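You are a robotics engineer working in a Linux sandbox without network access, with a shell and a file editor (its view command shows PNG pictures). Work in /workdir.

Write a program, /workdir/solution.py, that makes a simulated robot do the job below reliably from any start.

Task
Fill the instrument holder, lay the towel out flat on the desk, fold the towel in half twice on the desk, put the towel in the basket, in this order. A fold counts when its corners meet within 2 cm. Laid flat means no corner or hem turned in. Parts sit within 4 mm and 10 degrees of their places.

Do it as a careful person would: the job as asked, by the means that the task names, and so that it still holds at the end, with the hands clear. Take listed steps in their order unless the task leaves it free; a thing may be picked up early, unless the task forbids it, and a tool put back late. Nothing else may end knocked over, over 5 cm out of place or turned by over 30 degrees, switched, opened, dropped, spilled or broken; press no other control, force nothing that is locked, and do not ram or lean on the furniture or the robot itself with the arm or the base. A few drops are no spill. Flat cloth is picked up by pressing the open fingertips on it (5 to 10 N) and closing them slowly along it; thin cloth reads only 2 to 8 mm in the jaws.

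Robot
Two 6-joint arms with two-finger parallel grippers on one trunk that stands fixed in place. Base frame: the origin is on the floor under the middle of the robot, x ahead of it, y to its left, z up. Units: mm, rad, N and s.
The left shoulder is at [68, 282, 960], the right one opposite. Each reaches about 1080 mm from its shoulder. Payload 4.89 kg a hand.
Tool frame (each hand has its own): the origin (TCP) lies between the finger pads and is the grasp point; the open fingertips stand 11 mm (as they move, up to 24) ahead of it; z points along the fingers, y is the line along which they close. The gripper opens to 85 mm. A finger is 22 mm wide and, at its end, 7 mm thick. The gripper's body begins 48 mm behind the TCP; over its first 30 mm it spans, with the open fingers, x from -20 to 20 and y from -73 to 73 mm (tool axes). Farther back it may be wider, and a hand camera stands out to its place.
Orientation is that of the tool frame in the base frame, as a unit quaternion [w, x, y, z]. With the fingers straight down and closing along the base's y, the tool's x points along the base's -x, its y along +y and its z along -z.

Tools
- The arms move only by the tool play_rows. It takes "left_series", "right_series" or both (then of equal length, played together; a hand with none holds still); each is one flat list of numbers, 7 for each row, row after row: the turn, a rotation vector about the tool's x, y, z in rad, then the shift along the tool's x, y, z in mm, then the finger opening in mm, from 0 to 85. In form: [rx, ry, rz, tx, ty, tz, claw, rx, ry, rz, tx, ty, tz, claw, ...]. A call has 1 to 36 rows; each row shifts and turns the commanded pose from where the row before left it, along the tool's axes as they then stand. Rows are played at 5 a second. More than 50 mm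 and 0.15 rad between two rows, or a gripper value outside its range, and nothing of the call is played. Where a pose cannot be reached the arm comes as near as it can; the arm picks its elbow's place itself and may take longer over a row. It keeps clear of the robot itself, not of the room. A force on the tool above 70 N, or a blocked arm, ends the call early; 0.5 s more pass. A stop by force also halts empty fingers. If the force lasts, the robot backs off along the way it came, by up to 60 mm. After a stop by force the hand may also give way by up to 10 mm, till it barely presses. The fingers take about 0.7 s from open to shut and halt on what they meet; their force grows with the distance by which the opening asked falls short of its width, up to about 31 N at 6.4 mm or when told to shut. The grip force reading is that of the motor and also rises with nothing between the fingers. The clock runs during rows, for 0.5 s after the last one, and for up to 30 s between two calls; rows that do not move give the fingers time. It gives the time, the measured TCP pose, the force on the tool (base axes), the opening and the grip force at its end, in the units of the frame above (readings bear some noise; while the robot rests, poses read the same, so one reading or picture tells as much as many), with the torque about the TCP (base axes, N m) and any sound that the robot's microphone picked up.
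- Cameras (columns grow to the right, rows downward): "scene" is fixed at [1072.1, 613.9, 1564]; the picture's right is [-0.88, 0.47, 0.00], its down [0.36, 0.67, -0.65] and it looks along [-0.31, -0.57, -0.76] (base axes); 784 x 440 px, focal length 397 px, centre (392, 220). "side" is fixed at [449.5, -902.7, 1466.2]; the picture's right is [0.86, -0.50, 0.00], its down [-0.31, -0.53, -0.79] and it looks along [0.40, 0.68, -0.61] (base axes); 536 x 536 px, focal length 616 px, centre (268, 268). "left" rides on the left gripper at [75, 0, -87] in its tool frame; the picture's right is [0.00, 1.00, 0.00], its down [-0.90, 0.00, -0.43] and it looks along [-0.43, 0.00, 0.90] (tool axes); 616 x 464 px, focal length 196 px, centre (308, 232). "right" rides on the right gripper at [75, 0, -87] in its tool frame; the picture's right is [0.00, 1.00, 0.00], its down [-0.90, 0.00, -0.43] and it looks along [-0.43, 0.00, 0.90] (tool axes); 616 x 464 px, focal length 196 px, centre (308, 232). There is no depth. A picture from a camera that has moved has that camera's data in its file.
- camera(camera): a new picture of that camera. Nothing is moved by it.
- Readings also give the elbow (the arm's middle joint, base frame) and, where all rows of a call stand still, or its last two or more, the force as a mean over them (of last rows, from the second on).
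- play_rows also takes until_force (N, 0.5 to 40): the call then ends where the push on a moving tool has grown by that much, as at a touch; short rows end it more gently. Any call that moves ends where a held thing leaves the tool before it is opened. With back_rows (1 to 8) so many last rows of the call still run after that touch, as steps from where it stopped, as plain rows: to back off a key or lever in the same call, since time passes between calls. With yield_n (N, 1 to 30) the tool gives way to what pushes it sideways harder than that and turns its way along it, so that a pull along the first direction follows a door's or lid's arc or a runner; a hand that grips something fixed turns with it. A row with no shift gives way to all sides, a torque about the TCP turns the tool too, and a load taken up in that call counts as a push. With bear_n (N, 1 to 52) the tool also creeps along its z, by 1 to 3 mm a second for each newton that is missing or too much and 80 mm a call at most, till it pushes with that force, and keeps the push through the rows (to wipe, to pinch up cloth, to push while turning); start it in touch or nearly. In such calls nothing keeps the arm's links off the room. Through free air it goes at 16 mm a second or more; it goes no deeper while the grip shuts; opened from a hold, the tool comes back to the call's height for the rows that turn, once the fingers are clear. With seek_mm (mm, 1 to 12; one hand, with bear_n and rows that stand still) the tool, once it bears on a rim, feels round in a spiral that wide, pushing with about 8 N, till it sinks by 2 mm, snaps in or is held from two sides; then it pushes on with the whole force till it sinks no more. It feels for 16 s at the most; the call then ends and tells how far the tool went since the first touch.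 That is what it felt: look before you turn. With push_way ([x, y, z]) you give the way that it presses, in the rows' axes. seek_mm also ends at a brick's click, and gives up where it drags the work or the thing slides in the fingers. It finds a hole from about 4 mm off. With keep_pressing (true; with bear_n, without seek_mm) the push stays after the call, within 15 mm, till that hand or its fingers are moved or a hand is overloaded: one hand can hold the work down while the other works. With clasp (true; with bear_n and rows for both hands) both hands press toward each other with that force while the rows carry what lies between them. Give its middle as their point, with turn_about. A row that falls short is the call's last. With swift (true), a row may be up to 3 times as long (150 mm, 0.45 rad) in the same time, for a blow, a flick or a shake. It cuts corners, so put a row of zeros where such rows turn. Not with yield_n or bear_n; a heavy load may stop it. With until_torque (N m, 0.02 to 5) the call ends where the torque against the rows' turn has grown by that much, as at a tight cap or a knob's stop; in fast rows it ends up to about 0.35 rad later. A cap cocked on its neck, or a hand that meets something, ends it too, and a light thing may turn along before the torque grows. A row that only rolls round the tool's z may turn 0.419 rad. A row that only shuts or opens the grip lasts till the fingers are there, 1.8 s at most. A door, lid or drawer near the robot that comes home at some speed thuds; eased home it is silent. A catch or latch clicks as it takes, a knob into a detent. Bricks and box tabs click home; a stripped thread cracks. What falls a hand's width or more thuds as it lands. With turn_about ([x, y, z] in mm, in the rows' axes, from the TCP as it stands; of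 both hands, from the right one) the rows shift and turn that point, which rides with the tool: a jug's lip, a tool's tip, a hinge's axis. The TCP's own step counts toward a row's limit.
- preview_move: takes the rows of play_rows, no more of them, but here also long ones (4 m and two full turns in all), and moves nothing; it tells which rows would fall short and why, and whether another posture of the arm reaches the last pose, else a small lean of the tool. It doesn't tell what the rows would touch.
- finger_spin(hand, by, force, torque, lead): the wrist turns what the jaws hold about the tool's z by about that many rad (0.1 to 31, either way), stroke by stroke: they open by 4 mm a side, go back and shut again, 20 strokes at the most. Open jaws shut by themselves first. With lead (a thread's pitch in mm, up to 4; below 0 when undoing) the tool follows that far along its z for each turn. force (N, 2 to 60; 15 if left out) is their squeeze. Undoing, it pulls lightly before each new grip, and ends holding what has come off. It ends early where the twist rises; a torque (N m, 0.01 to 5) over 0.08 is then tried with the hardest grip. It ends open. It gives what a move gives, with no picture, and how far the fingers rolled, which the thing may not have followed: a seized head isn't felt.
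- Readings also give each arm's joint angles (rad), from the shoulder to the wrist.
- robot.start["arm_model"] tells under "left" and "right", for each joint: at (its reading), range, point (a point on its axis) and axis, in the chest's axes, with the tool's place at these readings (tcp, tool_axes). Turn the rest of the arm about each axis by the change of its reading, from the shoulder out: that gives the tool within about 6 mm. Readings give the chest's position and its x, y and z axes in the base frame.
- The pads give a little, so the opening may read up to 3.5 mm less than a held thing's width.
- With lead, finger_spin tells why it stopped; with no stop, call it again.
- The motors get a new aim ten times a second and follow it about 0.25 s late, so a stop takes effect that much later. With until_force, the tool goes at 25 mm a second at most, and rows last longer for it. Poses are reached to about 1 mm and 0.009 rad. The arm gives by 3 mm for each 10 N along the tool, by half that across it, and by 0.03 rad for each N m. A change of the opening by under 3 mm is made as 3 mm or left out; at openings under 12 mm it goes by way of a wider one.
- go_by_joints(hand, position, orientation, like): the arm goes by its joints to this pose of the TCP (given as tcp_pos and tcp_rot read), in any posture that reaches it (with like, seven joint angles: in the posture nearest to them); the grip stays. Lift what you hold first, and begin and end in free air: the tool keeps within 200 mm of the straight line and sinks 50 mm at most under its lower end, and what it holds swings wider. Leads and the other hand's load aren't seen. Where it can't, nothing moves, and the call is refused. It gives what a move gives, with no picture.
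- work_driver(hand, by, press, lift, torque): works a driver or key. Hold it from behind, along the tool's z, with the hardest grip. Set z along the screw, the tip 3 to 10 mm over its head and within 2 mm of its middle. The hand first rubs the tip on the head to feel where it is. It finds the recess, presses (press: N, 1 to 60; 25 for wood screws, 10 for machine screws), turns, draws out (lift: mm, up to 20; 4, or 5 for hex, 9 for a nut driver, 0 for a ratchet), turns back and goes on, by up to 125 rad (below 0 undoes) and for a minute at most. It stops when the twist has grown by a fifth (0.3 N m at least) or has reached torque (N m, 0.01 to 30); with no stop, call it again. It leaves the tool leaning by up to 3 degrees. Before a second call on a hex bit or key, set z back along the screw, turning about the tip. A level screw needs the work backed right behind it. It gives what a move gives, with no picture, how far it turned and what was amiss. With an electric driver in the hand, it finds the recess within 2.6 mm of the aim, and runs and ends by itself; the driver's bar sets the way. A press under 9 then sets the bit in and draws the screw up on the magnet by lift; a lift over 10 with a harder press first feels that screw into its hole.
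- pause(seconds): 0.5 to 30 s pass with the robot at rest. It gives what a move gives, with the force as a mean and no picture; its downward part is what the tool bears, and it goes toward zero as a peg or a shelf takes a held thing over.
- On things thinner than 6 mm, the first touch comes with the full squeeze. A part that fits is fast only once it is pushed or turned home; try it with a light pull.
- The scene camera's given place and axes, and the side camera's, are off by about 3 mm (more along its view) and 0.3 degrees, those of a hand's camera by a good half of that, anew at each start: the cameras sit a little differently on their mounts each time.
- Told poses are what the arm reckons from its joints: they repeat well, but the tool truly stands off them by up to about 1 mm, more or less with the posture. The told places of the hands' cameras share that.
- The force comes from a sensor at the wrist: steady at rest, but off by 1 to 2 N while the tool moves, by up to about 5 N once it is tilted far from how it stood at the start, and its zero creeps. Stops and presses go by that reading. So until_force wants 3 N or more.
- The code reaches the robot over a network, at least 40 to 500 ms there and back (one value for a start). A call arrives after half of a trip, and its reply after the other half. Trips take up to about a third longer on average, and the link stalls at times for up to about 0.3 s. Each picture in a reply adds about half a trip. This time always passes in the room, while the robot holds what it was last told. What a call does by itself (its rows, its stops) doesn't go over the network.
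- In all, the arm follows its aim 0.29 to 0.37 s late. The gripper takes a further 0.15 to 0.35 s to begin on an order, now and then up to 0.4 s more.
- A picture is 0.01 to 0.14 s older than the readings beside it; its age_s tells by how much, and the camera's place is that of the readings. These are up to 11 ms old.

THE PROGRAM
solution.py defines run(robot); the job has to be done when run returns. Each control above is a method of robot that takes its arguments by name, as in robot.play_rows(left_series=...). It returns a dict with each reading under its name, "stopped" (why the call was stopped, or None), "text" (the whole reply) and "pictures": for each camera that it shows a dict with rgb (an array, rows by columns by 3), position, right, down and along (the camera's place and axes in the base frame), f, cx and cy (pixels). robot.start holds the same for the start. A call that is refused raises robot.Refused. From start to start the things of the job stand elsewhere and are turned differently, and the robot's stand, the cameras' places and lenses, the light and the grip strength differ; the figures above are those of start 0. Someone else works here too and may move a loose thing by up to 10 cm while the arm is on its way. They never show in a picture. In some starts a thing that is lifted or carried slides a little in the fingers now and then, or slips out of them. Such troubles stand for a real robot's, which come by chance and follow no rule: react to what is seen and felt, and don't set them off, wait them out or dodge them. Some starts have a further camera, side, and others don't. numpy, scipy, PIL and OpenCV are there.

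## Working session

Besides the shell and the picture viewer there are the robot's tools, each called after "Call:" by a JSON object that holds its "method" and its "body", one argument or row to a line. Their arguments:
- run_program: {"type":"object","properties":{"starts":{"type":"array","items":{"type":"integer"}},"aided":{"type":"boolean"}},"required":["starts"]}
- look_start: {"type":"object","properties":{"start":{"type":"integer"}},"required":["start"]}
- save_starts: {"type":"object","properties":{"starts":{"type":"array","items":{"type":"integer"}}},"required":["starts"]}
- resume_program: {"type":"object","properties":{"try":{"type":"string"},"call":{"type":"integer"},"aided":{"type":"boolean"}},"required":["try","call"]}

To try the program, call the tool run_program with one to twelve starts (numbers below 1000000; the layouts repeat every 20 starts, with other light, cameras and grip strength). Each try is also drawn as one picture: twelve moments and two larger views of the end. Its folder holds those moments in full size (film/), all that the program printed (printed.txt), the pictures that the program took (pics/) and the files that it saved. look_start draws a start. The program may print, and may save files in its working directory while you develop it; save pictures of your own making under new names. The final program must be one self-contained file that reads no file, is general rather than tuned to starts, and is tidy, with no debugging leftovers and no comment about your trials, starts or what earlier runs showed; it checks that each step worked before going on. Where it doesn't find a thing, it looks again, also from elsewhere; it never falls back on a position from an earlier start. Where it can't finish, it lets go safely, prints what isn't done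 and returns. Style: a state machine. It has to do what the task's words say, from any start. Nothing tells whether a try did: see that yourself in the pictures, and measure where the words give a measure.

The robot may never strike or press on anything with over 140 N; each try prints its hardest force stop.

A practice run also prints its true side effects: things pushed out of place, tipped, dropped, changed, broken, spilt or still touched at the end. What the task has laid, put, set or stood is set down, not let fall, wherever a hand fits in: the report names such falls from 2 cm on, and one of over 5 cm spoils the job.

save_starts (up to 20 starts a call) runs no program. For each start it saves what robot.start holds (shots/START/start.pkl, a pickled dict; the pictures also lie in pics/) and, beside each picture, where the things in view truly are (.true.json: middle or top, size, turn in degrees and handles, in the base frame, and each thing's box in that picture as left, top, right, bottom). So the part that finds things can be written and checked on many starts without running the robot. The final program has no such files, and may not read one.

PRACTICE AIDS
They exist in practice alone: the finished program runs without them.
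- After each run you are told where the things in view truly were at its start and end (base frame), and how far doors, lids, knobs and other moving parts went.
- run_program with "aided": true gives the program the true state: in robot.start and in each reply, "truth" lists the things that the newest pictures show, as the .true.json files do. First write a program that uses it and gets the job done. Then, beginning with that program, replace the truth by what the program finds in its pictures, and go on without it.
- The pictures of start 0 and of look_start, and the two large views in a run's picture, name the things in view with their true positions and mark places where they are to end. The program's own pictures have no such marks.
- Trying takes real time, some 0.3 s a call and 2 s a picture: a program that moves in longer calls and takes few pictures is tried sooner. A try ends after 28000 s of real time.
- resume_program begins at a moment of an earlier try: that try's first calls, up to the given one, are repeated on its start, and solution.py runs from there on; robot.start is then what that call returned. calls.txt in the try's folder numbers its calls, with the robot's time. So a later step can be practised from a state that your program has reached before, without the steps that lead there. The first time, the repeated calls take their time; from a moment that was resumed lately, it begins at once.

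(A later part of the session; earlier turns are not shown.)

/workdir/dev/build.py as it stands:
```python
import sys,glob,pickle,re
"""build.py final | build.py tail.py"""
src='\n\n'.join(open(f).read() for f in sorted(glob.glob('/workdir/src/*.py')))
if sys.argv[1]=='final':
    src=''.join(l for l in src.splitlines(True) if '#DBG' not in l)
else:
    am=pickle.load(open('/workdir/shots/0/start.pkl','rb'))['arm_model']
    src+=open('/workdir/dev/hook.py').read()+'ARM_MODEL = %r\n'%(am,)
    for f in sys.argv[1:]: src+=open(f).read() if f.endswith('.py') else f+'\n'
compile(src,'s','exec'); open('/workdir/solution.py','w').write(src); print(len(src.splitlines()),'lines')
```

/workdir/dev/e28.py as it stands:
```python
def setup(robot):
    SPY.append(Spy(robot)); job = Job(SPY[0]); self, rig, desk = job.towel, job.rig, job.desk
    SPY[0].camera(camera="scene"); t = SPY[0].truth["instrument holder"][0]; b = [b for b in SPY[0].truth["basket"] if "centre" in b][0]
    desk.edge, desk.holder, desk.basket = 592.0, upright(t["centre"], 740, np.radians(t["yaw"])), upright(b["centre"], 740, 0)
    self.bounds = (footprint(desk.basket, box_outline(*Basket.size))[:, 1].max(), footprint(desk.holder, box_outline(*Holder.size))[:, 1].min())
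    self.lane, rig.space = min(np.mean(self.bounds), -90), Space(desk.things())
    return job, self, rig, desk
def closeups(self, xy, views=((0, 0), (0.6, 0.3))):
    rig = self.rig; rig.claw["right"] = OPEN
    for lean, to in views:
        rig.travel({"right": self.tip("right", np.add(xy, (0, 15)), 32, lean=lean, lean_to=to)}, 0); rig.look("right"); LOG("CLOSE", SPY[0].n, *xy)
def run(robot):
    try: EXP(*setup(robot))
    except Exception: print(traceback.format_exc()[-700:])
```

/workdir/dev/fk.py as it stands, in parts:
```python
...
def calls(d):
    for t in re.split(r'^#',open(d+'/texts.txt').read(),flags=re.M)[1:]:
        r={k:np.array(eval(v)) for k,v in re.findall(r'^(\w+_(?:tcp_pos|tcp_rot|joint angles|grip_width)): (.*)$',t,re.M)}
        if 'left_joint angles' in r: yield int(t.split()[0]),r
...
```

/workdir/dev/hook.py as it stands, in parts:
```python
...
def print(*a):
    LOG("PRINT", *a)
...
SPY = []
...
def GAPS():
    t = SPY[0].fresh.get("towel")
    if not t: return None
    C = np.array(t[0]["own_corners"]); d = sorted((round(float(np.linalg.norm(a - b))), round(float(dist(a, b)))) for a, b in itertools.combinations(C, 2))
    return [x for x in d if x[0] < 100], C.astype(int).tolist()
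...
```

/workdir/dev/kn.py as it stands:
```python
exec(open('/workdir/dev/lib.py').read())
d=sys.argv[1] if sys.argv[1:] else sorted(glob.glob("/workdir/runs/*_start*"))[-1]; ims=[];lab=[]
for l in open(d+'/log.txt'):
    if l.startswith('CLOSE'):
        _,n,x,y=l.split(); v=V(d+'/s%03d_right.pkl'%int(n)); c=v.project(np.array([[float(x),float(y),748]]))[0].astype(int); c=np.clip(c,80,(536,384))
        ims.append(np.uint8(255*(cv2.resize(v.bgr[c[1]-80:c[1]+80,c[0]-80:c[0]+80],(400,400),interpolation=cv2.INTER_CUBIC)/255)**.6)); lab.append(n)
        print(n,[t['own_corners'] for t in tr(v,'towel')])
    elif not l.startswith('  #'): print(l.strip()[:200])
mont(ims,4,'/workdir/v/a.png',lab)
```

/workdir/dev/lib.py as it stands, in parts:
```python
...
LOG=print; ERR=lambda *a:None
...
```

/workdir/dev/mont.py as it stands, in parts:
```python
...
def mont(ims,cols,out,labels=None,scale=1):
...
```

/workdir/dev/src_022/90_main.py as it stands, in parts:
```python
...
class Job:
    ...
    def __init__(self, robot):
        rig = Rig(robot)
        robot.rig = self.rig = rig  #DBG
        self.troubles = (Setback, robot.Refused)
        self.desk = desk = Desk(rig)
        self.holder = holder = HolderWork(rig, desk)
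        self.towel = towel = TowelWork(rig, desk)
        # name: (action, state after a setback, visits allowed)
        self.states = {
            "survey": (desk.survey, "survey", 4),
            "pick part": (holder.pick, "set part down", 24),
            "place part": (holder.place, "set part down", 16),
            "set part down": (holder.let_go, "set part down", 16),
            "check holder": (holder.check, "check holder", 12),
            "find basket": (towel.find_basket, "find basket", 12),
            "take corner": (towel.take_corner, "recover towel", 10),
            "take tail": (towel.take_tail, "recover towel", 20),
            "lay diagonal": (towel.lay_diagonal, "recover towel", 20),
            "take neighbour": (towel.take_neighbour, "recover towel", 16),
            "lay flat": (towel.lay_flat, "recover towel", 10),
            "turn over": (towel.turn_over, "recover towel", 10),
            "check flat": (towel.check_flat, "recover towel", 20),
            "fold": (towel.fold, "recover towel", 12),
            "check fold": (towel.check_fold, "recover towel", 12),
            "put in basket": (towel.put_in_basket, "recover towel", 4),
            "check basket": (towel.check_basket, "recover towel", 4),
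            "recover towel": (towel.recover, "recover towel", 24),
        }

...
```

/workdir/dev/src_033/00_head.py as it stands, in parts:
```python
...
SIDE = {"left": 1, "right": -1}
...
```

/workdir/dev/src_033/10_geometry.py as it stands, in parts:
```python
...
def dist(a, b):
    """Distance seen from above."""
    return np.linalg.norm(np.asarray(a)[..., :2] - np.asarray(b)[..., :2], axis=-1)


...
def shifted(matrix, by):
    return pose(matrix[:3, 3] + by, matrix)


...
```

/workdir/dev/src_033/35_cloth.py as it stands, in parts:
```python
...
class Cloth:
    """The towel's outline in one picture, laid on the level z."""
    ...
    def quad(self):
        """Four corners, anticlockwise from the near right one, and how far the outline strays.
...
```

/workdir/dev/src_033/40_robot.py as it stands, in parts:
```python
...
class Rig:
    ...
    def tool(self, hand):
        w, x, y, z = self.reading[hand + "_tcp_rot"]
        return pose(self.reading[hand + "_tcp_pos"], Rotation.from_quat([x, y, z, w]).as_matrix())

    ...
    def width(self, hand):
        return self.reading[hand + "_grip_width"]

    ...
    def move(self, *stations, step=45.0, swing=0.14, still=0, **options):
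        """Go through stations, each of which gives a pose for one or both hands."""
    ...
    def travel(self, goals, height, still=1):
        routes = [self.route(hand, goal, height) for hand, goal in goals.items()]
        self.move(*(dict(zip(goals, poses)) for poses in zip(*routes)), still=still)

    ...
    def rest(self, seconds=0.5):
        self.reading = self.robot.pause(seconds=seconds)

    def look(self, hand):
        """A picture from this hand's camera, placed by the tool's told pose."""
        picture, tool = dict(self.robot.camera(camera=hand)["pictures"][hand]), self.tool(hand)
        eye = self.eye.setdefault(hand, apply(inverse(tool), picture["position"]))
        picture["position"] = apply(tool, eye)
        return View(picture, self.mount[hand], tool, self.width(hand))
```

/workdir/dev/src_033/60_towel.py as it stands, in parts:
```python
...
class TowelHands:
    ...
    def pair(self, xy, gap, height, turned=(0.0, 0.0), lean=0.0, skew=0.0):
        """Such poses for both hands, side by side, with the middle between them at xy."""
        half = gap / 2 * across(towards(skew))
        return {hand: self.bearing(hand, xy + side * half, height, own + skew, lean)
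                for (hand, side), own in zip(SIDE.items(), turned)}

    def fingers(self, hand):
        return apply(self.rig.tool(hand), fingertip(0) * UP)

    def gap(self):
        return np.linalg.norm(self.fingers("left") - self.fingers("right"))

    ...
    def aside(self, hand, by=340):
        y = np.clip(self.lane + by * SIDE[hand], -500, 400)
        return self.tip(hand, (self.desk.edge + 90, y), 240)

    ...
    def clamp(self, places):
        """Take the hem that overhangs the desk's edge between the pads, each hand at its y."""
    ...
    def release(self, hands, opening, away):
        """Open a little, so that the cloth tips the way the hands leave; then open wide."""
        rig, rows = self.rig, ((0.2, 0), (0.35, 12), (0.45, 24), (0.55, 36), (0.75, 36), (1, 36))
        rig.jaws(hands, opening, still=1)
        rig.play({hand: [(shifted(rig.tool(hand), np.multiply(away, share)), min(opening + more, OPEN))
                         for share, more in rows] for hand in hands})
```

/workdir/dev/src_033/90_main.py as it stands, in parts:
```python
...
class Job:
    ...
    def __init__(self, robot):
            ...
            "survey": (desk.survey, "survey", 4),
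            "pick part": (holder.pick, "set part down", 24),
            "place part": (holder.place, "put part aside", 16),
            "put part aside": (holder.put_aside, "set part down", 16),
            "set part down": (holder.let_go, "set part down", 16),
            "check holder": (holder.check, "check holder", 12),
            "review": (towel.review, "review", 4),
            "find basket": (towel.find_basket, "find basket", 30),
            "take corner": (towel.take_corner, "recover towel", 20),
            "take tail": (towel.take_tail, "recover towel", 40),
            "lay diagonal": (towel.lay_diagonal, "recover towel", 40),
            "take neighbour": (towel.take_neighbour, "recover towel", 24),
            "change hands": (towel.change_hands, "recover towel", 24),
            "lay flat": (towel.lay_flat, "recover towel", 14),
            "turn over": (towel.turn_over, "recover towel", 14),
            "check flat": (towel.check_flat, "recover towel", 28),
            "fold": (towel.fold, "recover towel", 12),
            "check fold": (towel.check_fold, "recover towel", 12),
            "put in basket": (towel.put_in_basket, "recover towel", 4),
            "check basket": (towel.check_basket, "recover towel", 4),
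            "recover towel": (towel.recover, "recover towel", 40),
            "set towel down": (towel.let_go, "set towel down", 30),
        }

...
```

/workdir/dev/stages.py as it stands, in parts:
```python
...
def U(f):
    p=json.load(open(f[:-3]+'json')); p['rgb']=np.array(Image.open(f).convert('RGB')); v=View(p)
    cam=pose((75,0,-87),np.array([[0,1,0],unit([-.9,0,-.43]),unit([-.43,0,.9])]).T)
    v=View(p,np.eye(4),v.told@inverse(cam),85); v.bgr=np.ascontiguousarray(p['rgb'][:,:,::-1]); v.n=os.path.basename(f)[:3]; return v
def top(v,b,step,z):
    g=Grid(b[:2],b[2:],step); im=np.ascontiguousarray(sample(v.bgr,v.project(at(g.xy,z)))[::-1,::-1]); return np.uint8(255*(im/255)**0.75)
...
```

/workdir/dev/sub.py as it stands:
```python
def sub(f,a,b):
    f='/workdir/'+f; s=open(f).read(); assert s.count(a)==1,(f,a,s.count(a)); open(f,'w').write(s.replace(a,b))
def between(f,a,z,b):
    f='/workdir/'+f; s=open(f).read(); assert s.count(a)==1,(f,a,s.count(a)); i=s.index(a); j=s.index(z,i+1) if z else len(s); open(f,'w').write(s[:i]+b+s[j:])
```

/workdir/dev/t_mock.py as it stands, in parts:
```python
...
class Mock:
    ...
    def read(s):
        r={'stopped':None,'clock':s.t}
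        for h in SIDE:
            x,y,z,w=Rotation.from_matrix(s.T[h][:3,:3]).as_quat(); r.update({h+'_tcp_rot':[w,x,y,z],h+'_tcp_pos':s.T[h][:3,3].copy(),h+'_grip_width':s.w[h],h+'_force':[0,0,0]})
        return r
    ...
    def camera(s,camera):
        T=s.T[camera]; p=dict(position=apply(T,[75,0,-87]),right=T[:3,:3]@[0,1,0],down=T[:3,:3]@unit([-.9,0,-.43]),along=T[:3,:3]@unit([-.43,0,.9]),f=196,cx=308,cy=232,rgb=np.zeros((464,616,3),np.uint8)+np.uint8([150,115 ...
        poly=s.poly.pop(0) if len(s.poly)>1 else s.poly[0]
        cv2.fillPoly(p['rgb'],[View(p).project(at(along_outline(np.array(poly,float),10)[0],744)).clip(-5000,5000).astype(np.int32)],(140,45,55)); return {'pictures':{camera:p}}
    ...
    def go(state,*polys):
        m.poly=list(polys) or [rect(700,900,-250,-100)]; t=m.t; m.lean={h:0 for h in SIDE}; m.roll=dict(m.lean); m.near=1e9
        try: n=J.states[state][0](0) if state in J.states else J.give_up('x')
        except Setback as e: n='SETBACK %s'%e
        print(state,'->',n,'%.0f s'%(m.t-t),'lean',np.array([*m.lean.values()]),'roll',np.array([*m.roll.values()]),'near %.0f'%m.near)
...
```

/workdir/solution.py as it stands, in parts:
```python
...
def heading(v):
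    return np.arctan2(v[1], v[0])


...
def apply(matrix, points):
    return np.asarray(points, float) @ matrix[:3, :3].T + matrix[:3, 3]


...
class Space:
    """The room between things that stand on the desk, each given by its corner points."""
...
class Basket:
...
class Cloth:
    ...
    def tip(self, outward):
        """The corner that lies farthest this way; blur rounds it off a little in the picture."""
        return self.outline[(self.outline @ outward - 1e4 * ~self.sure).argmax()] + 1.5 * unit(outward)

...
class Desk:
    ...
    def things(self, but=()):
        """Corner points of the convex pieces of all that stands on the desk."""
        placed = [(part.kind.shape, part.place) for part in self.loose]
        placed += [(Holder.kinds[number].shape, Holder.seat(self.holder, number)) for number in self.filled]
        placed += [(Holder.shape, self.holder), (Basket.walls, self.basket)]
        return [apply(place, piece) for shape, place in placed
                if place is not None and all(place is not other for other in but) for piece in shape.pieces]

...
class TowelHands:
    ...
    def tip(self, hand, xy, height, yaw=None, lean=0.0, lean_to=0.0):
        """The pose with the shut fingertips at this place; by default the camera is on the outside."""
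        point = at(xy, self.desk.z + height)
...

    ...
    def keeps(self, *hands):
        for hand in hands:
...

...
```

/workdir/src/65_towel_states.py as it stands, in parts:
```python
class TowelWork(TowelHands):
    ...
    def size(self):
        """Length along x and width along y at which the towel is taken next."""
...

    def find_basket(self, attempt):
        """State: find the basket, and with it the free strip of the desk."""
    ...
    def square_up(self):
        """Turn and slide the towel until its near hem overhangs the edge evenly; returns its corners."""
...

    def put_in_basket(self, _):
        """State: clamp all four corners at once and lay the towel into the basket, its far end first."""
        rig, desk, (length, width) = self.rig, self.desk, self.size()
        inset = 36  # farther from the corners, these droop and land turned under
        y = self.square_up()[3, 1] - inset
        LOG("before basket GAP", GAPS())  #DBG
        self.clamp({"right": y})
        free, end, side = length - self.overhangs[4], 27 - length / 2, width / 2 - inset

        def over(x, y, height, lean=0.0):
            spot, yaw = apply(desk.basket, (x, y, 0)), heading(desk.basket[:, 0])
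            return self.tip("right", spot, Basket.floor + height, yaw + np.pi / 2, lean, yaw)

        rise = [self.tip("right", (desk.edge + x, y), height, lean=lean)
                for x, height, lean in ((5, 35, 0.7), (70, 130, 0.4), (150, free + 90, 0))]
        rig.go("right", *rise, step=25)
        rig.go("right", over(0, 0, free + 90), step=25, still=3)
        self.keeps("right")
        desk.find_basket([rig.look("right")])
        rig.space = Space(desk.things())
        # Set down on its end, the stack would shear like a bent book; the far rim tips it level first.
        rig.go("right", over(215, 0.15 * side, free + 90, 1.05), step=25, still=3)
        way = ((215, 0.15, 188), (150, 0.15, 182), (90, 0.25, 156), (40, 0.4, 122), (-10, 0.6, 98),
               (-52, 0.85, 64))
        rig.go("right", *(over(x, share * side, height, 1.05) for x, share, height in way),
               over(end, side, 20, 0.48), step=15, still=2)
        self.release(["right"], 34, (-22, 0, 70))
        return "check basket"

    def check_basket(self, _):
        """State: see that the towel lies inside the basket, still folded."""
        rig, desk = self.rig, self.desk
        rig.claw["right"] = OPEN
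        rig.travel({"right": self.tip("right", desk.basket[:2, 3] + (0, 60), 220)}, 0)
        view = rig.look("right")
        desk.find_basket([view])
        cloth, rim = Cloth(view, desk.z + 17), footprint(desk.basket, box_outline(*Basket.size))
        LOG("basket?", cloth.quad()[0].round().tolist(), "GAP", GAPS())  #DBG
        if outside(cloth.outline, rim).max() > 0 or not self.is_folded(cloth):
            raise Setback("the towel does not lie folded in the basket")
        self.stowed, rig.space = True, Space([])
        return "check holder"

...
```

View /workdir/v/a.png

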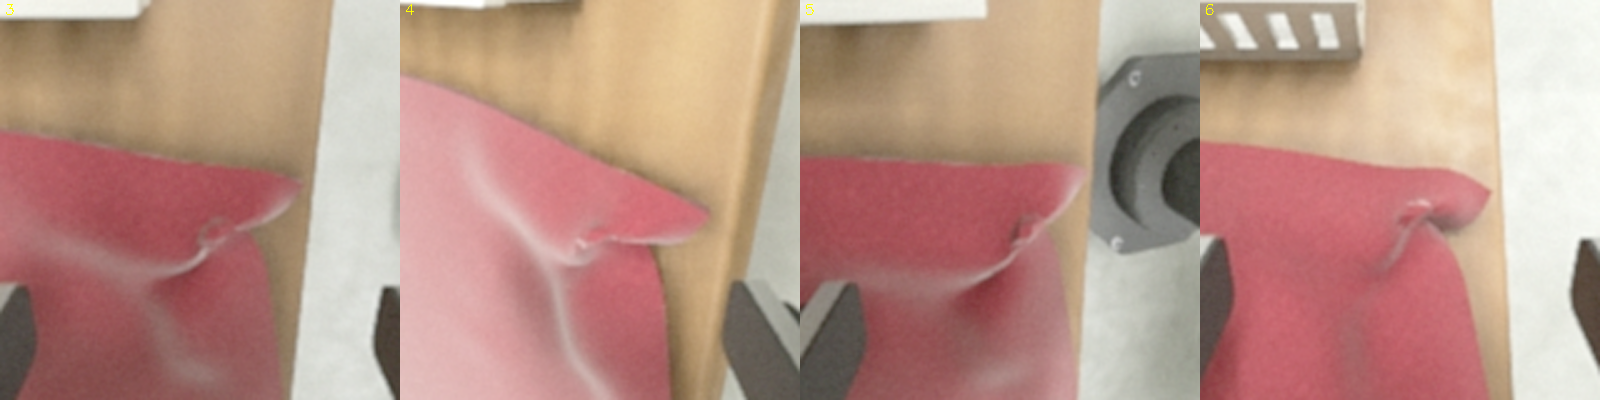

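```bash
cd /workdir; cat > dev/x.py <<'E'
def EXP(job, self, rig, desk):
    corners = self.square_up()
    try: self.clamp({"left": corners[3, 1] - 5, "right": corners[0, 1] + 5})
    except Setback as e: LOG("PRINT", e)
    def peek():
        rig.look("right"); LOG("CLOSE", SPY[0].n, *(self.fingers("right") + (0, 15, -10)))
    rig.move(self.pair((desk.edge - 5, corners[[0, 3], 1].mean()), self.gap() - 5, 30, lean=0.8), self.pair((desk.edge + 20, corners[[0, 3], 1].mean()), self.gap() - 5, 130), step=25, still=2)
    peek()
    for force in (4, 4, 4):
        way = np.array([0, 305 - self.gap(), 0]) / 2
        rig.move({hand: shifted(rig.tool(hand), side * way) for hand, side in SIDE.items()}, step=2, until_force=force)
        rig.rest()
        LOG("spread", self.gap(), rig.force("left"), rig.force("right"), rig.width("left"), rig.width("right"))
        peek()
E
sed -i "s/_,n,x,y=l.split();/_,n,x,y,*z=l.split(); z=float(z[0]) if z else 748;/; s/float(y),748\]/float(y),z]/" dev/kn.py
cd dev; python3 build.py e28.py x.py
```

```text
2051 lines
```

Call:
{"method": "resume_program", "body": {
  "try": "033_start225",
  "call": 208,
  "aided": true
}}

```text
start 225: the program ran to its end; ended at 538 s after 38 calls; force stops 0; side effects: trap towel is still touched; picture: runs/041_start225/film.png
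truly, at the start (base frame, mm): instrument holder middle [911.0, 121.0, 751.0], turned -168.0 degrees; tone block middle [703.0, 413.0, 758.0], turned -99.0 degrees; cowbell middle [912.0, 375.0, 755.0], turned -4.0 degrees; pitch pipe middle [709.0, 20.0, 752.0], turned 80.0 degrees; hand bell middle [973.0, 298.0, 786.0], turned 164.0 degrees; tube shaker middle [662.0, 182.0, 775.0], turned 10.0 degrees; tube shaker middle [728.0, 156.0, 775.0], turned 31.0 degrees; towel middle [796.0, -204.0, 763.0], its own corners [[859.0, -196.0, 743.0], [865.0, -87.0, 748.0], [770.0, -117.0, 748.0], [682.0, -359.0, 748.0]], 24% lying open; desk top [940.0, -100.0, 740.0], turned -90.0 degrees; basket top [790.0, -470.0, 744.0], turned -90.0 degrees
truly, at the end (base frame, mm): instrument holder middle [911.0, 121.0, 751.0], turned -168.0 degrees; tone block middle [962.0, 68.0, 764.0], turned -168.0 degrees; cowbell middle [952.0, 190.0, 761.0], turned -168.0 degrees; pitch pipe middle [843.0, 166.0, 758.0], turned 93.0 degrees; hand bell middle [936.0, 123.0, 792.0], turned 161.0 degrees; tube shaker middle [847.0, 104.0, 781.0], turned -23.0 degrees; tube shaker middle [861.0, 42.0, 781.0], turned 27.0 degrees; towel middle [775.0, -195.0, 772.0], its own corners [[999.0, -56.0, 746.0], [984.0, -351.0, 750.0], [612.0, -314.0, 891.0], [611.0, -36.0, 879.0]], 85% lying open; desk top [940.0, -100.0, 740.0], turned -90.0 degrees; basket top [790.0, -470.0, 744.0], turned -90.0 degrees; basket middle [790.0, -470.0, 760.0], turned -90.0 degrees
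```

```bash
cd /workdir; python3 dev/kn.py
```

```text
square [[613.0, -321.0], [1047.0, -332.0], [1048.0, -34.0], [593.0, -47.0]] ([], [[1044, -36, 746], [1050, -329, 750], [596, -314, 743], [591, -44, 743]])
square [[585.0, -320.0], [1021.0, -346.0], [1036.0, -47.0], [580.0, -45.0]] ([], [[1032, -49, 746], [1019, -344, 750], [568, -313, 740], [579, -43, 738]])
square [[583.0, -320.0], [1018.0, -348.0], [1036.0, -49.0], [580.0, -45.0]] ([], [[1031, -51, 746], [1016, -346, 750], [566, -312, 740], [578, -42, 737]])
square [[583.0, -319.0], [1018.0, -349.0], [1036.0, -50.0], [579.0, -44.0]] ([], [[1031, -52, 746], [1015, -347, 750], [564, -311, 740], [578, -42, 737]])
clamped 1 [2.4, 4.5]
PRINT the hem does not lie flat in the jaws
6 [[[1001.0, -56.0, 746.0], [985.0, -351.0, 750.0], [613.0, -301.0, 891.0], [612.0, -46.0, 879.0]]]
spread 279.3 [-0.1 -2.5 -0.3] [-0.   2.9 -0.1] 2.4 3.6
7 [[[1000.0, -56.0, 746.0], [984.0, -351.0, 750.0], [612.0, -310.0, 890.0], [611.0, -37.0, 878.0]]]
spread 282.19 [-0.1 -4.2  0.1] [ 0.3  4.2 -0.2] 2.4 3.6
8 [[[1000.0, -56.0, 746.0], [984.0, -351.0, 750.0], [612.0, -312.0, 891.0], [611.0, -36.0, 879.0]]]
spread 283.16 [-0.1 -5.2 -0.3] [ 0.1  5.1 -0.1] 2.4 3.6
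9 [[[999.0, -56.0, 746.0], [984.0, -351.0, 750.0], [612.0, -314.0, 891.0], [611.0, -36.0, 879.0]]]
```

View /workdir/v/a.png

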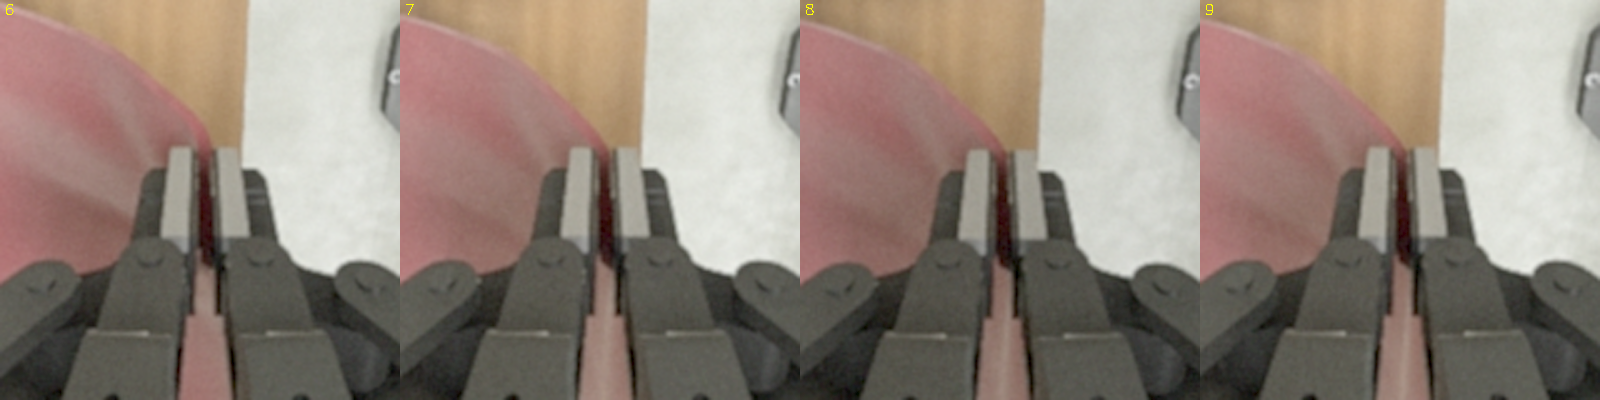

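```bash
cd /workdir; cat > dev/x.py <<'E'
def EXP(job, self, rig, desk):
    corners = self.square_up()
    try: self.clamp({"left": corners[3, 1] - 5, "right": corners[0, 1] + 5})
    except Setback as e: LOG("PRINT", e)
    y = corners[[0, 3], 1].mean()
    rig.move(self.pair((desk.edge - 5, y), self.gap() - 5, 30, lean=0.8), self.pair((desk.edge + 20, y), self.gap() - 5, 100), step=25, still=2)
    for gap in (285, 292, 299, 306, 313):
        way = np.array([0, gap - self.gap(), 0]) / 2
        rig.move({hand: shifted(rig.tool(hand), side * way) for hand, side in SIDE.items()}, step=2, still=2)
        SPY[0].camera(camera="scene")
        LOG("spread", self.gap(), rig.force("left"), rig.force("right"), rig.width("left"), rig.width("right"), GAPS()[1][2:])
    rig.move(self.pair((desk.edge + 20, y), 280, 100), self.pair((desk.edge + 40, y), 280, 14), step=15, still=1)
    self.release(SIDE, 28, (-18, 0, 50))
    rig.travel({"left": self.aside("left")}, 0)
    closeups(self, (desk.edge + 40, y - 130), ((0, 0), (0.7, 0.0)))
E
cd dev; python3 build.py e28.py x.py
```

```text
2052 lines
```

Call:
{"method": "resume_program", "body": {
  "try": "033_start225",
  "call": 208,
  "aided": true
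}}

```text
start 225: the program ran to its end; ended at 554 s after 46 calls; force stops 0; side effects: none; picture: runs/042_start225/film.png
truly, at the start (base frame, mm): instrument holder middle [911.0, 121.0, 751.0], turned -168.0 degrees; tone block middle [703.0, 413.0, 758.0], turned -99.0 degrees; cowbell middle [912.0, 375.0, 755.0], turned -4.0 degrees; pitch pipe middle [709.0, 20.0, 752.0], turned 80.0 degrees; hand bell middle [973.0, 298.0, 786.0], turned 164.0 degrees; tube shaker middle [662.0, 182.0, 775.0], turned 10.0 degrees; tube shaker middle [728.0, 156.0, 775.0], turned 31.0 degrees; towel middle [796.0, -204.0, 763.0], its own corners [[859.0, -196.0, 743.0], [865.0, -87.0, 748.0], [770.0, -117.0, 748.0], [682.0, -359.0, 748.0]], 24% lying open; desk top [940.0, -100.0, 740.0], turned -90.0 degrees; basket top [790.0, -470.0, 744.0], turned -90.0 degrees
truly, at the end (base frame, mm): instrument holder middle [911.0, 121.0, 751.0], turned -168.0 degrees; tone block middle [962.0, 68.0, 764.0], turned -168.0 degrees; cowbell middle [952.0, 190.0, 761.0], turned -168.0 degrees; pitch pipe middle [843.0, 166.0, 758.0], turned 93.0 degrees; hand bell middle [936.0, 123.0, 792.0], turned 161.0 degrees; tube shaker middle [847.0, 104.0, 781.0], turned -23.0 degrees; tube shaker middle [861.0, 42.0, 781.0], turned 27.0 degrees; towel middle [786.0, -189.0, 745.0], its own corners [[1013.0, -54.0, 746.0], [997.0, -348.0, 750.0], [644.0, -288.0, 798.0], [650.0, -28.0, 752.0]], 89% lying open; desk top [940.0, -100.0, 740.0], turned -90.0 degrees; basket top [790.0, -470.0, 744.0], turned -90.0 degrees; basket middle [790.0, -470.0, 760.0], turned -90.0 degrees
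```

```bash
cd /workdir; python3 dev/kn.py | grep -v ^square
```

```text
clamped 1 [2.4, 4.5]
PRINT the hem does not lie flat in the jaws
spread 281.73 [-0.  -4.7 -0.5] [-0.2  4.6  0. ] 2.4 3.9 [[613, -312, 861], [611, -35, 850]]
spread 287.53 [ -0.3 -10.3  -0.3] [-0.1 10.1 -0. ] 2.4 3.9 [[612, -315, 860], [611, -33, 851]]
spread 292.69 [ -0.2 -18.1  -0.2] [ 0.1 17.9 -0.4] 2.4 3.9 [[612, -318, 861], [611, -29, 851]]
spread 298.68 [ -0.2 -28.8  -0.7] [-0.1 28.9 -0.2] 2.4 3.9 [[612, -321, 861], [610, -27, 852]]
spread 315.88 [  0.1 -25.6  -0.2] [-0.1 25.4  0. ] 2.4 2.4 [[611, -328, 861], [610, -18, 851]]
11 [[[1013.0, -54.0, 746.0], [997.0, -348.0, 750.0], [644.0, -288.0, 798.0], [650.0, -28.0, 752.0]]]
12 [[[1013.0, -54.0, 746.0], [997.0, -348.0, 750.0], [644.0, -288.0, 798.0], [650.0, -28.0, 752.0]]]
```

View /workdir/v/a.png

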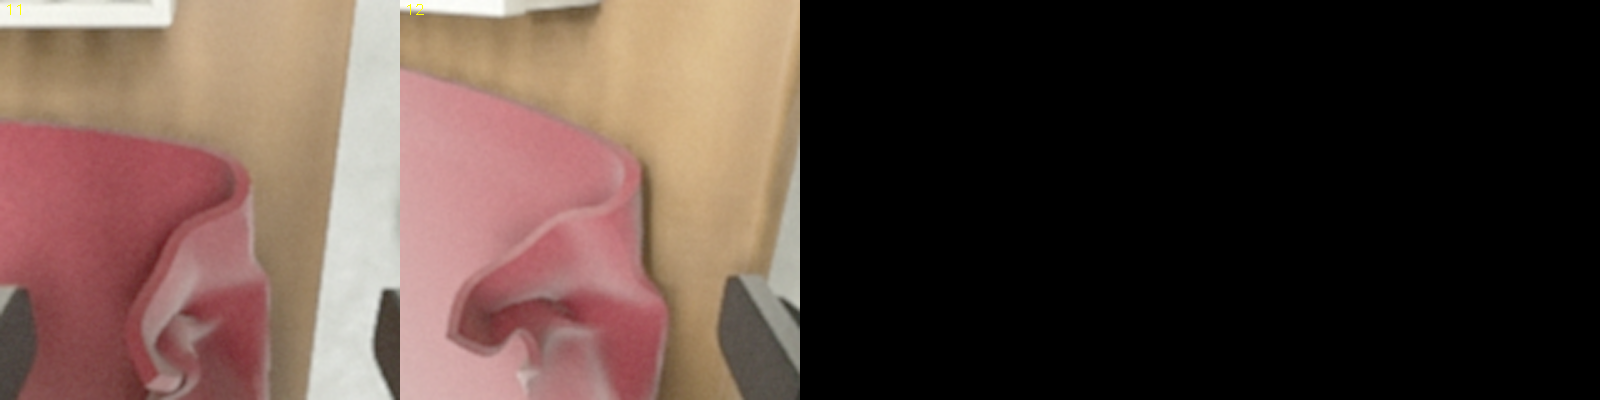

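```bash
cd /workdir
cat > dev/t.py <<'E'
__name__='x'; exec(open('/workdir/dev/stages.py').read())
d='/workdir/runs/033_start225'; num=lambda f:int(os.path.basename(f).split('_')[0])
fs=sorted((f for f in glob.glob(d+'/pics/*.png') if num(f)),key=num); cams=[l.split() for l in open(d+'/calls.txt') if 'camera' in l]
ims=[];lab=[];last=-99
for f,c in zip(fs,cams):
    if 'right' not in f: continue
    v=U(f)
    try: cl=Cloth(v,744)
    except Setback: continue
    a=cl.area/450/298; q,m,s=cl.quad()
    if a<.85 or q[:,0].min()<588 or int(c[0])-last<4: continue
    last=int(c[0])
    print(c[0],c[1],'%.3f'%a,(2*(450,298)-dist(q,np.roll(q,-1,0))).round(),m.round(),round(s))
    ims.append(top(v,(560,-380,1100,20),1.4,744)); lab.append(c[0])
mont(ims[:12],6,'/workdir/v/a.png',lab)
E
python3 dev/t.py
```

```text
173 403.5 0.921 [32. 31. -1.  3.] [3. 2. 2. 3.] 8
201 464.0 0.879 [48.  0. 53. 13.] [3. 2. 5. 3.] 9
208 478.6 0.980 [12.  2. -3. 23.] [1. 2. 5. 1.] 17
292 697.7 0.861 [43. 13. 41. 20.] [1. 6. 2. 4.] 15
419 1038.9 0.855 [52. 56. -7.  3.] [ 1. 11.  2.  4.] 16
454 1115.9 0.978 [ 9.  5. -3. 22.] [1. 2. 4. 1.] 12
522 1288.9 0.951 [ 6.  9. -2. 22.] [1. 1. 6. 1.] 14
665 1689.2 0.945 [ 9. 15. -4. 31.] [1. 1. 5. 1.] 15
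675 1705.4 0.892 [103.  -6. -10.  90.] [1. 0. 6. 1.] 50
681 1714.1 0.945 [ 9. 15. -4. 31.] [1. 1. 5. 1.] 16
1021 2630.5 0.913 [25. 45. -3.  4.] [1. 2. 2. 1.] 9
1056 2705.2 0.979 [ 4.  3. -1. 24.] [1. 2. 4. 0.] 13
1205 3089.7 0.957 [ 8. 13. -3. 25.] [1. 1. 6. 1.] 16
```

View /workdir/v/a.png

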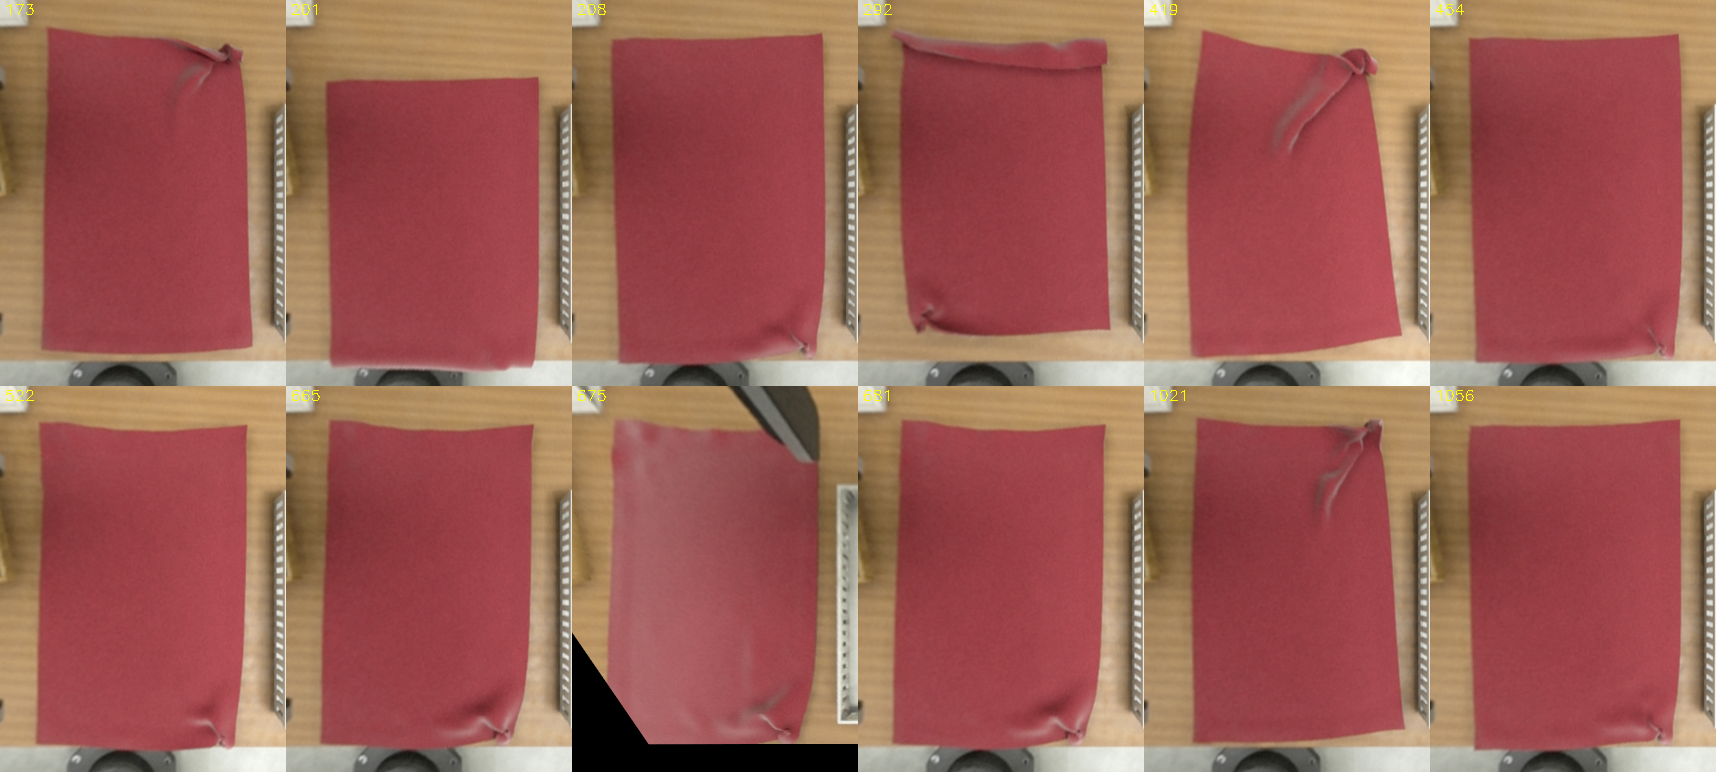

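```bash
cd /workdir; cat > dev/x.py <<'E'
def EXP(job, self, rig, desk):
    clamp = self.clamp
    def c(places):
        try: clamp(places)
        except Setback as e: LOG("PRINT", e)
    self.clamp = c
    for f in (self.fold, self.check_fold, self.fold, self.check_fold, self.put_in_basket, self.check_basket):
        try: f(0)
        except Setback as e: LOG("PRINT", f.__name__, e)
        if "check" in f.__name__: LOG("CLOSE", SPY[0].n, *SPY[0].truth["towel"][0]["centre"])
E
cd dev; python3 build.py e28.py x.py
```

```text
2047 lines
```

Call:
{"method": "resume_program", "body": {
  "try": "033_start225",
  "call": 208,
  "aided": true
}}

```text
start 225: the program ran to its end; ended at 689 s after 104 calls; force stops 0; side effects: none; picture: runs/043_start225/film.png
truly, at the start (base frame, mm): instrument holder middle [911.0, 121.0, 751.0], turned -168.0 degrees; tone block middle [703.0, 413.0, 758.0], turned -99.0 degrees; cowbell middle [912.0, 375.0, 755.0], turned -4.0 degrees; pitch pipe middle [709.0, 20.0, 752.0], turned 80.0 degrees; hand bell middle [973.0, 298.0, 786.0], turned 164.0 degrees; tube shaker middle [662.0, 182.0, 775.0], turned 10.0 degrees; tube shaker middle [728.0, 156.0, 775.0], turned 31.0 degrees; towel middle [796.0, -204.0, 763.0], its own corners [[859.0, -196.0, 743.0], [865.0, -87.0, 748.0], [770.0, -117.0, 748.0], [682.0, -359.0, 748.0]], 24% lying open; desk top [940.0, -100.0, 740.0], turned -90.0 degrees; basket top [790.0, -470.0, 744.0], turned -90.0 degrees
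truly, at the end (base frame, mm): instrument holder middle [911.0, 121.0, 751.0], turned -168.0 degrees; tone block middle [962.0, 68.0, 764.0], turned -168.0 degrees; cowbell middle [952.0, 190.0, 761.0], turned -168.0 degrees; pitch pipe middle [843.0, 166.0, 758.0], turned 93.0 degrees; hand bell middle [936.0, 123.0, 792.0], turned 161.0 degrees; tube shaker middle [847.0, 104.0, 781.0], turned -23.0 degrees; tube shaker middle [861.0, 42.0, 781.0], turned 27.0 degrees; towel middle [795.0, -466.0, 757.0], its own corners [[679.0, -418.0, 775.0], [690.0, -394.0, 747.0], [696.0, -395.0, 769.0], [684.0, -418.0, 766.0]], 26% lying open; desk top [940.0, -100.0, 740.0], turned -90.0 degrees; basket top [790.0, -470.0, 744.0], turned -90.0 degrees; basket middle [790.0, -470.0, 760.0], turned -90.0 degrees
```

```bash
cd /workdir; sed 's/80/120/g; s/(536,384)/(496,344)/' dev/kn.py > dev/kn2.py; python3 dev/kn2.py | grep -v "^square\|^far\|^release"
```

```text
clamped 1 [2.4, 8.4]
PRINT the hem does not lie flat in the jaws
folded? 2 [[628.0, -354.0], [836.0, -355.0], [851.0, -57.0], [622.0, -55.0]] GAP ([(22, 20), (42, 18)], [[845, -56, 745], [838, -349, 750], [824, -338, 788], [850, -75, 755]])
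excess [3.7 4.7] 0.97
10 [[[845.0, -56.0, 745.0], [838.0, -349.0, 750.0], [824.0, -338.0, 788.0], [850.0, -75.0, 755.0]]]
clamped 2 [4.5, 5.1]
folded? 4 [[710.0, -305.0], [852.0, -296.0], [848.0, -65.0], [703.0, -72.0]] GAP ([(13, 9), (16, 10), (18, 8), (19, 19), (31, 26), (33, 17)], [[835, -75, 778], [849, -84, 750], [845, -77, 766], [827, 
excess [ 0.2 14.6] 0.98
19 [[[835.0, -75.0, 778.0], [849.0, -84.0, 750.0], [845.0, -77.0, 766.0], [827.0, -71.0, 768.0]]]
before basket GAP ([(9, 5), (17, 14), (19, 19), (20, 12), (33, 28), (34, 23)], [[573, -130, 775], [586, -111, 750], [575, -116, 766], [572, -135, 768]])
clamped 4 [9.6]
basket [ 790.4 -470.7  740. ] -0.5 0.72
basket [ 789.7 -470.8  740. ] 0.02 1.0
basket? [[688.0, -543.0], [921.0, -528.0], [902.0, -387.0], [674.0, -406.0]] GAP ([(10, 5), (23, 6), (26, 26), (29, 29), (31, 25), (38, 26)], [[679, -418, 775], [690, -394, 747], [696, -395, 769], [68
excess [ 3.6 15.3] 1.0
24 [[[679.0, -418.0, 775.0], [690.0, -394.0, 747.0], [696.0, -395.0, 769.0], [684.0, -418.0, 766.0]]]
```

View /workdir/v/a.png

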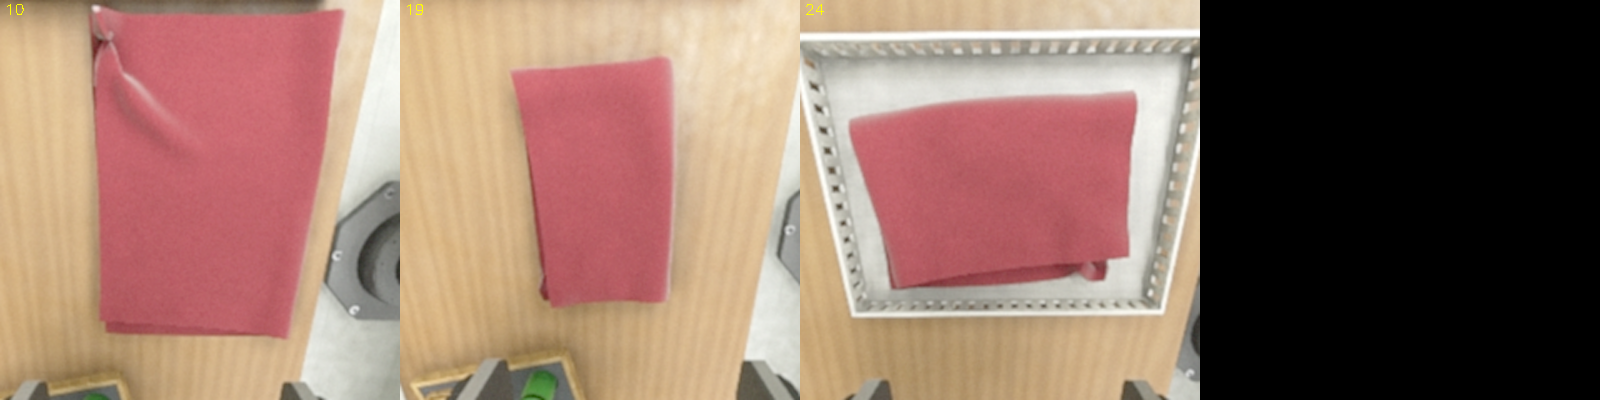

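```bash
cd /workdir
cat > dev/ed.py <<'E'
from sub import *
between('src/65_towel_states.py','    def put_in_basket','    def check_basket','''    def put_in_basket(self, _):
        """State: clamp all four corners at once and draw the towel into the basket over its far rim."""
        rig, desk, (length, width) = self.rig, self.desk, self.size()
        inset = 36  # farther from the corners, these droop and land turned under
        y = self.square_up()[3, 1] - inset
        LOG("before basket GAP", GAPS())  #DBG
        self.clamp({"right": y})
        aloft, rim = length + 70, Basket.size[0] / 2

        def over(x, y, height, lean=0.0):
            spot, yaw = apply(desk.basket, (x, y, 0)), heading(desk.basket[:, 0])
            return self.tip("right", spot, Basket.floor + height, yaw + np.pi / 2, lean, yaw)

        rise = [self.tip("right", (desk.edge + x, y), height, lean=lean)
                for x, height, lean in ((5, 35, 0.7), (70, 130, 0.4), (150, aloft, 0))]
        rig.go("right", *rise, step=25)
        rig.go("right", over(0, 0, aloft), step=25, still=3)
        self.keeps("right")
        desk.find_basket([rig.look("right")])
        rig.space = Space(desk.things())
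        # Set down on its end, the stack would shear like a bent book; the rim tips it level first.
        rig.go("right", over(rim + 65, 6, aloft, 1.05), step=25, still=3)
        way = ((65, 6, 188), (0, 6, 182), (-60, 10, 156), (-110, 15, 122), (-160, 22, 98), (-202, 30, 64))
        rig.go("right", *(over(rim + x, aside, height, 1.05) for x, aside, height in way),
               over(27 - length / 2, width / 2 - inset - 3, 20, 0.48), step=15, still=2)
        self.release(["right"], 34, (-22, 0, 70))
        return "check basket"

''')
for a,b in (('towel.take_corner, "recover towel", 20','towel.take_corner, "recover towel", 14'),('towel.take_tail, "recover towel", 40','towel.take_tail, "recover towel", 28'),('towel.lay_diagonal, "recover towel", 40','towel.lay_diagonal, "recover towel", 28'),('towel.lay_flat, "recover towel", 14','towel.lay_flat, "recover towel", 10'),('towel.turn_over, "recover towel", 14','towel.turn_over, "recover towel", 7'),('towel.check_flat, "recover towel", 28','towel.check_flat, "recover towel", 18')):
    sub('src/90_main.py',a,b)
E
cd dev; python3 ed.py; python3 build.py final; awk 'length>110' ../solution.py; timeout 500 python3 t_mock.py 2>&1 | tail -8; cp ../solution.py solution_044.py; cp -r ../src src_044
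```

```text
1892 lines
fold -> check fold 49 s lean [1.05 1.05] roll [2.02 2.23] near 24
put in basket -> check basket 61 s lean [0.2  1.05] roll [2.02 2.23] near 24
check basket -> check holder 2 s lean [0.   0.48] roll [0.   1.75] near 457
Gave up at 'x'. Not done: fill the holder; lay the towel flat and fold it twice; check it all once more.
give up -> None 15 s lean [0 0] roll [1.51 0.  ] near 457
recover towel -> take tail 3 s lean [0 0] roll [1.51 0.  ] near 457
set towel down -> find basket 21 s lean [0.  0.2] roll [1.76 1.64] near 335
home 6.800000000000002
```

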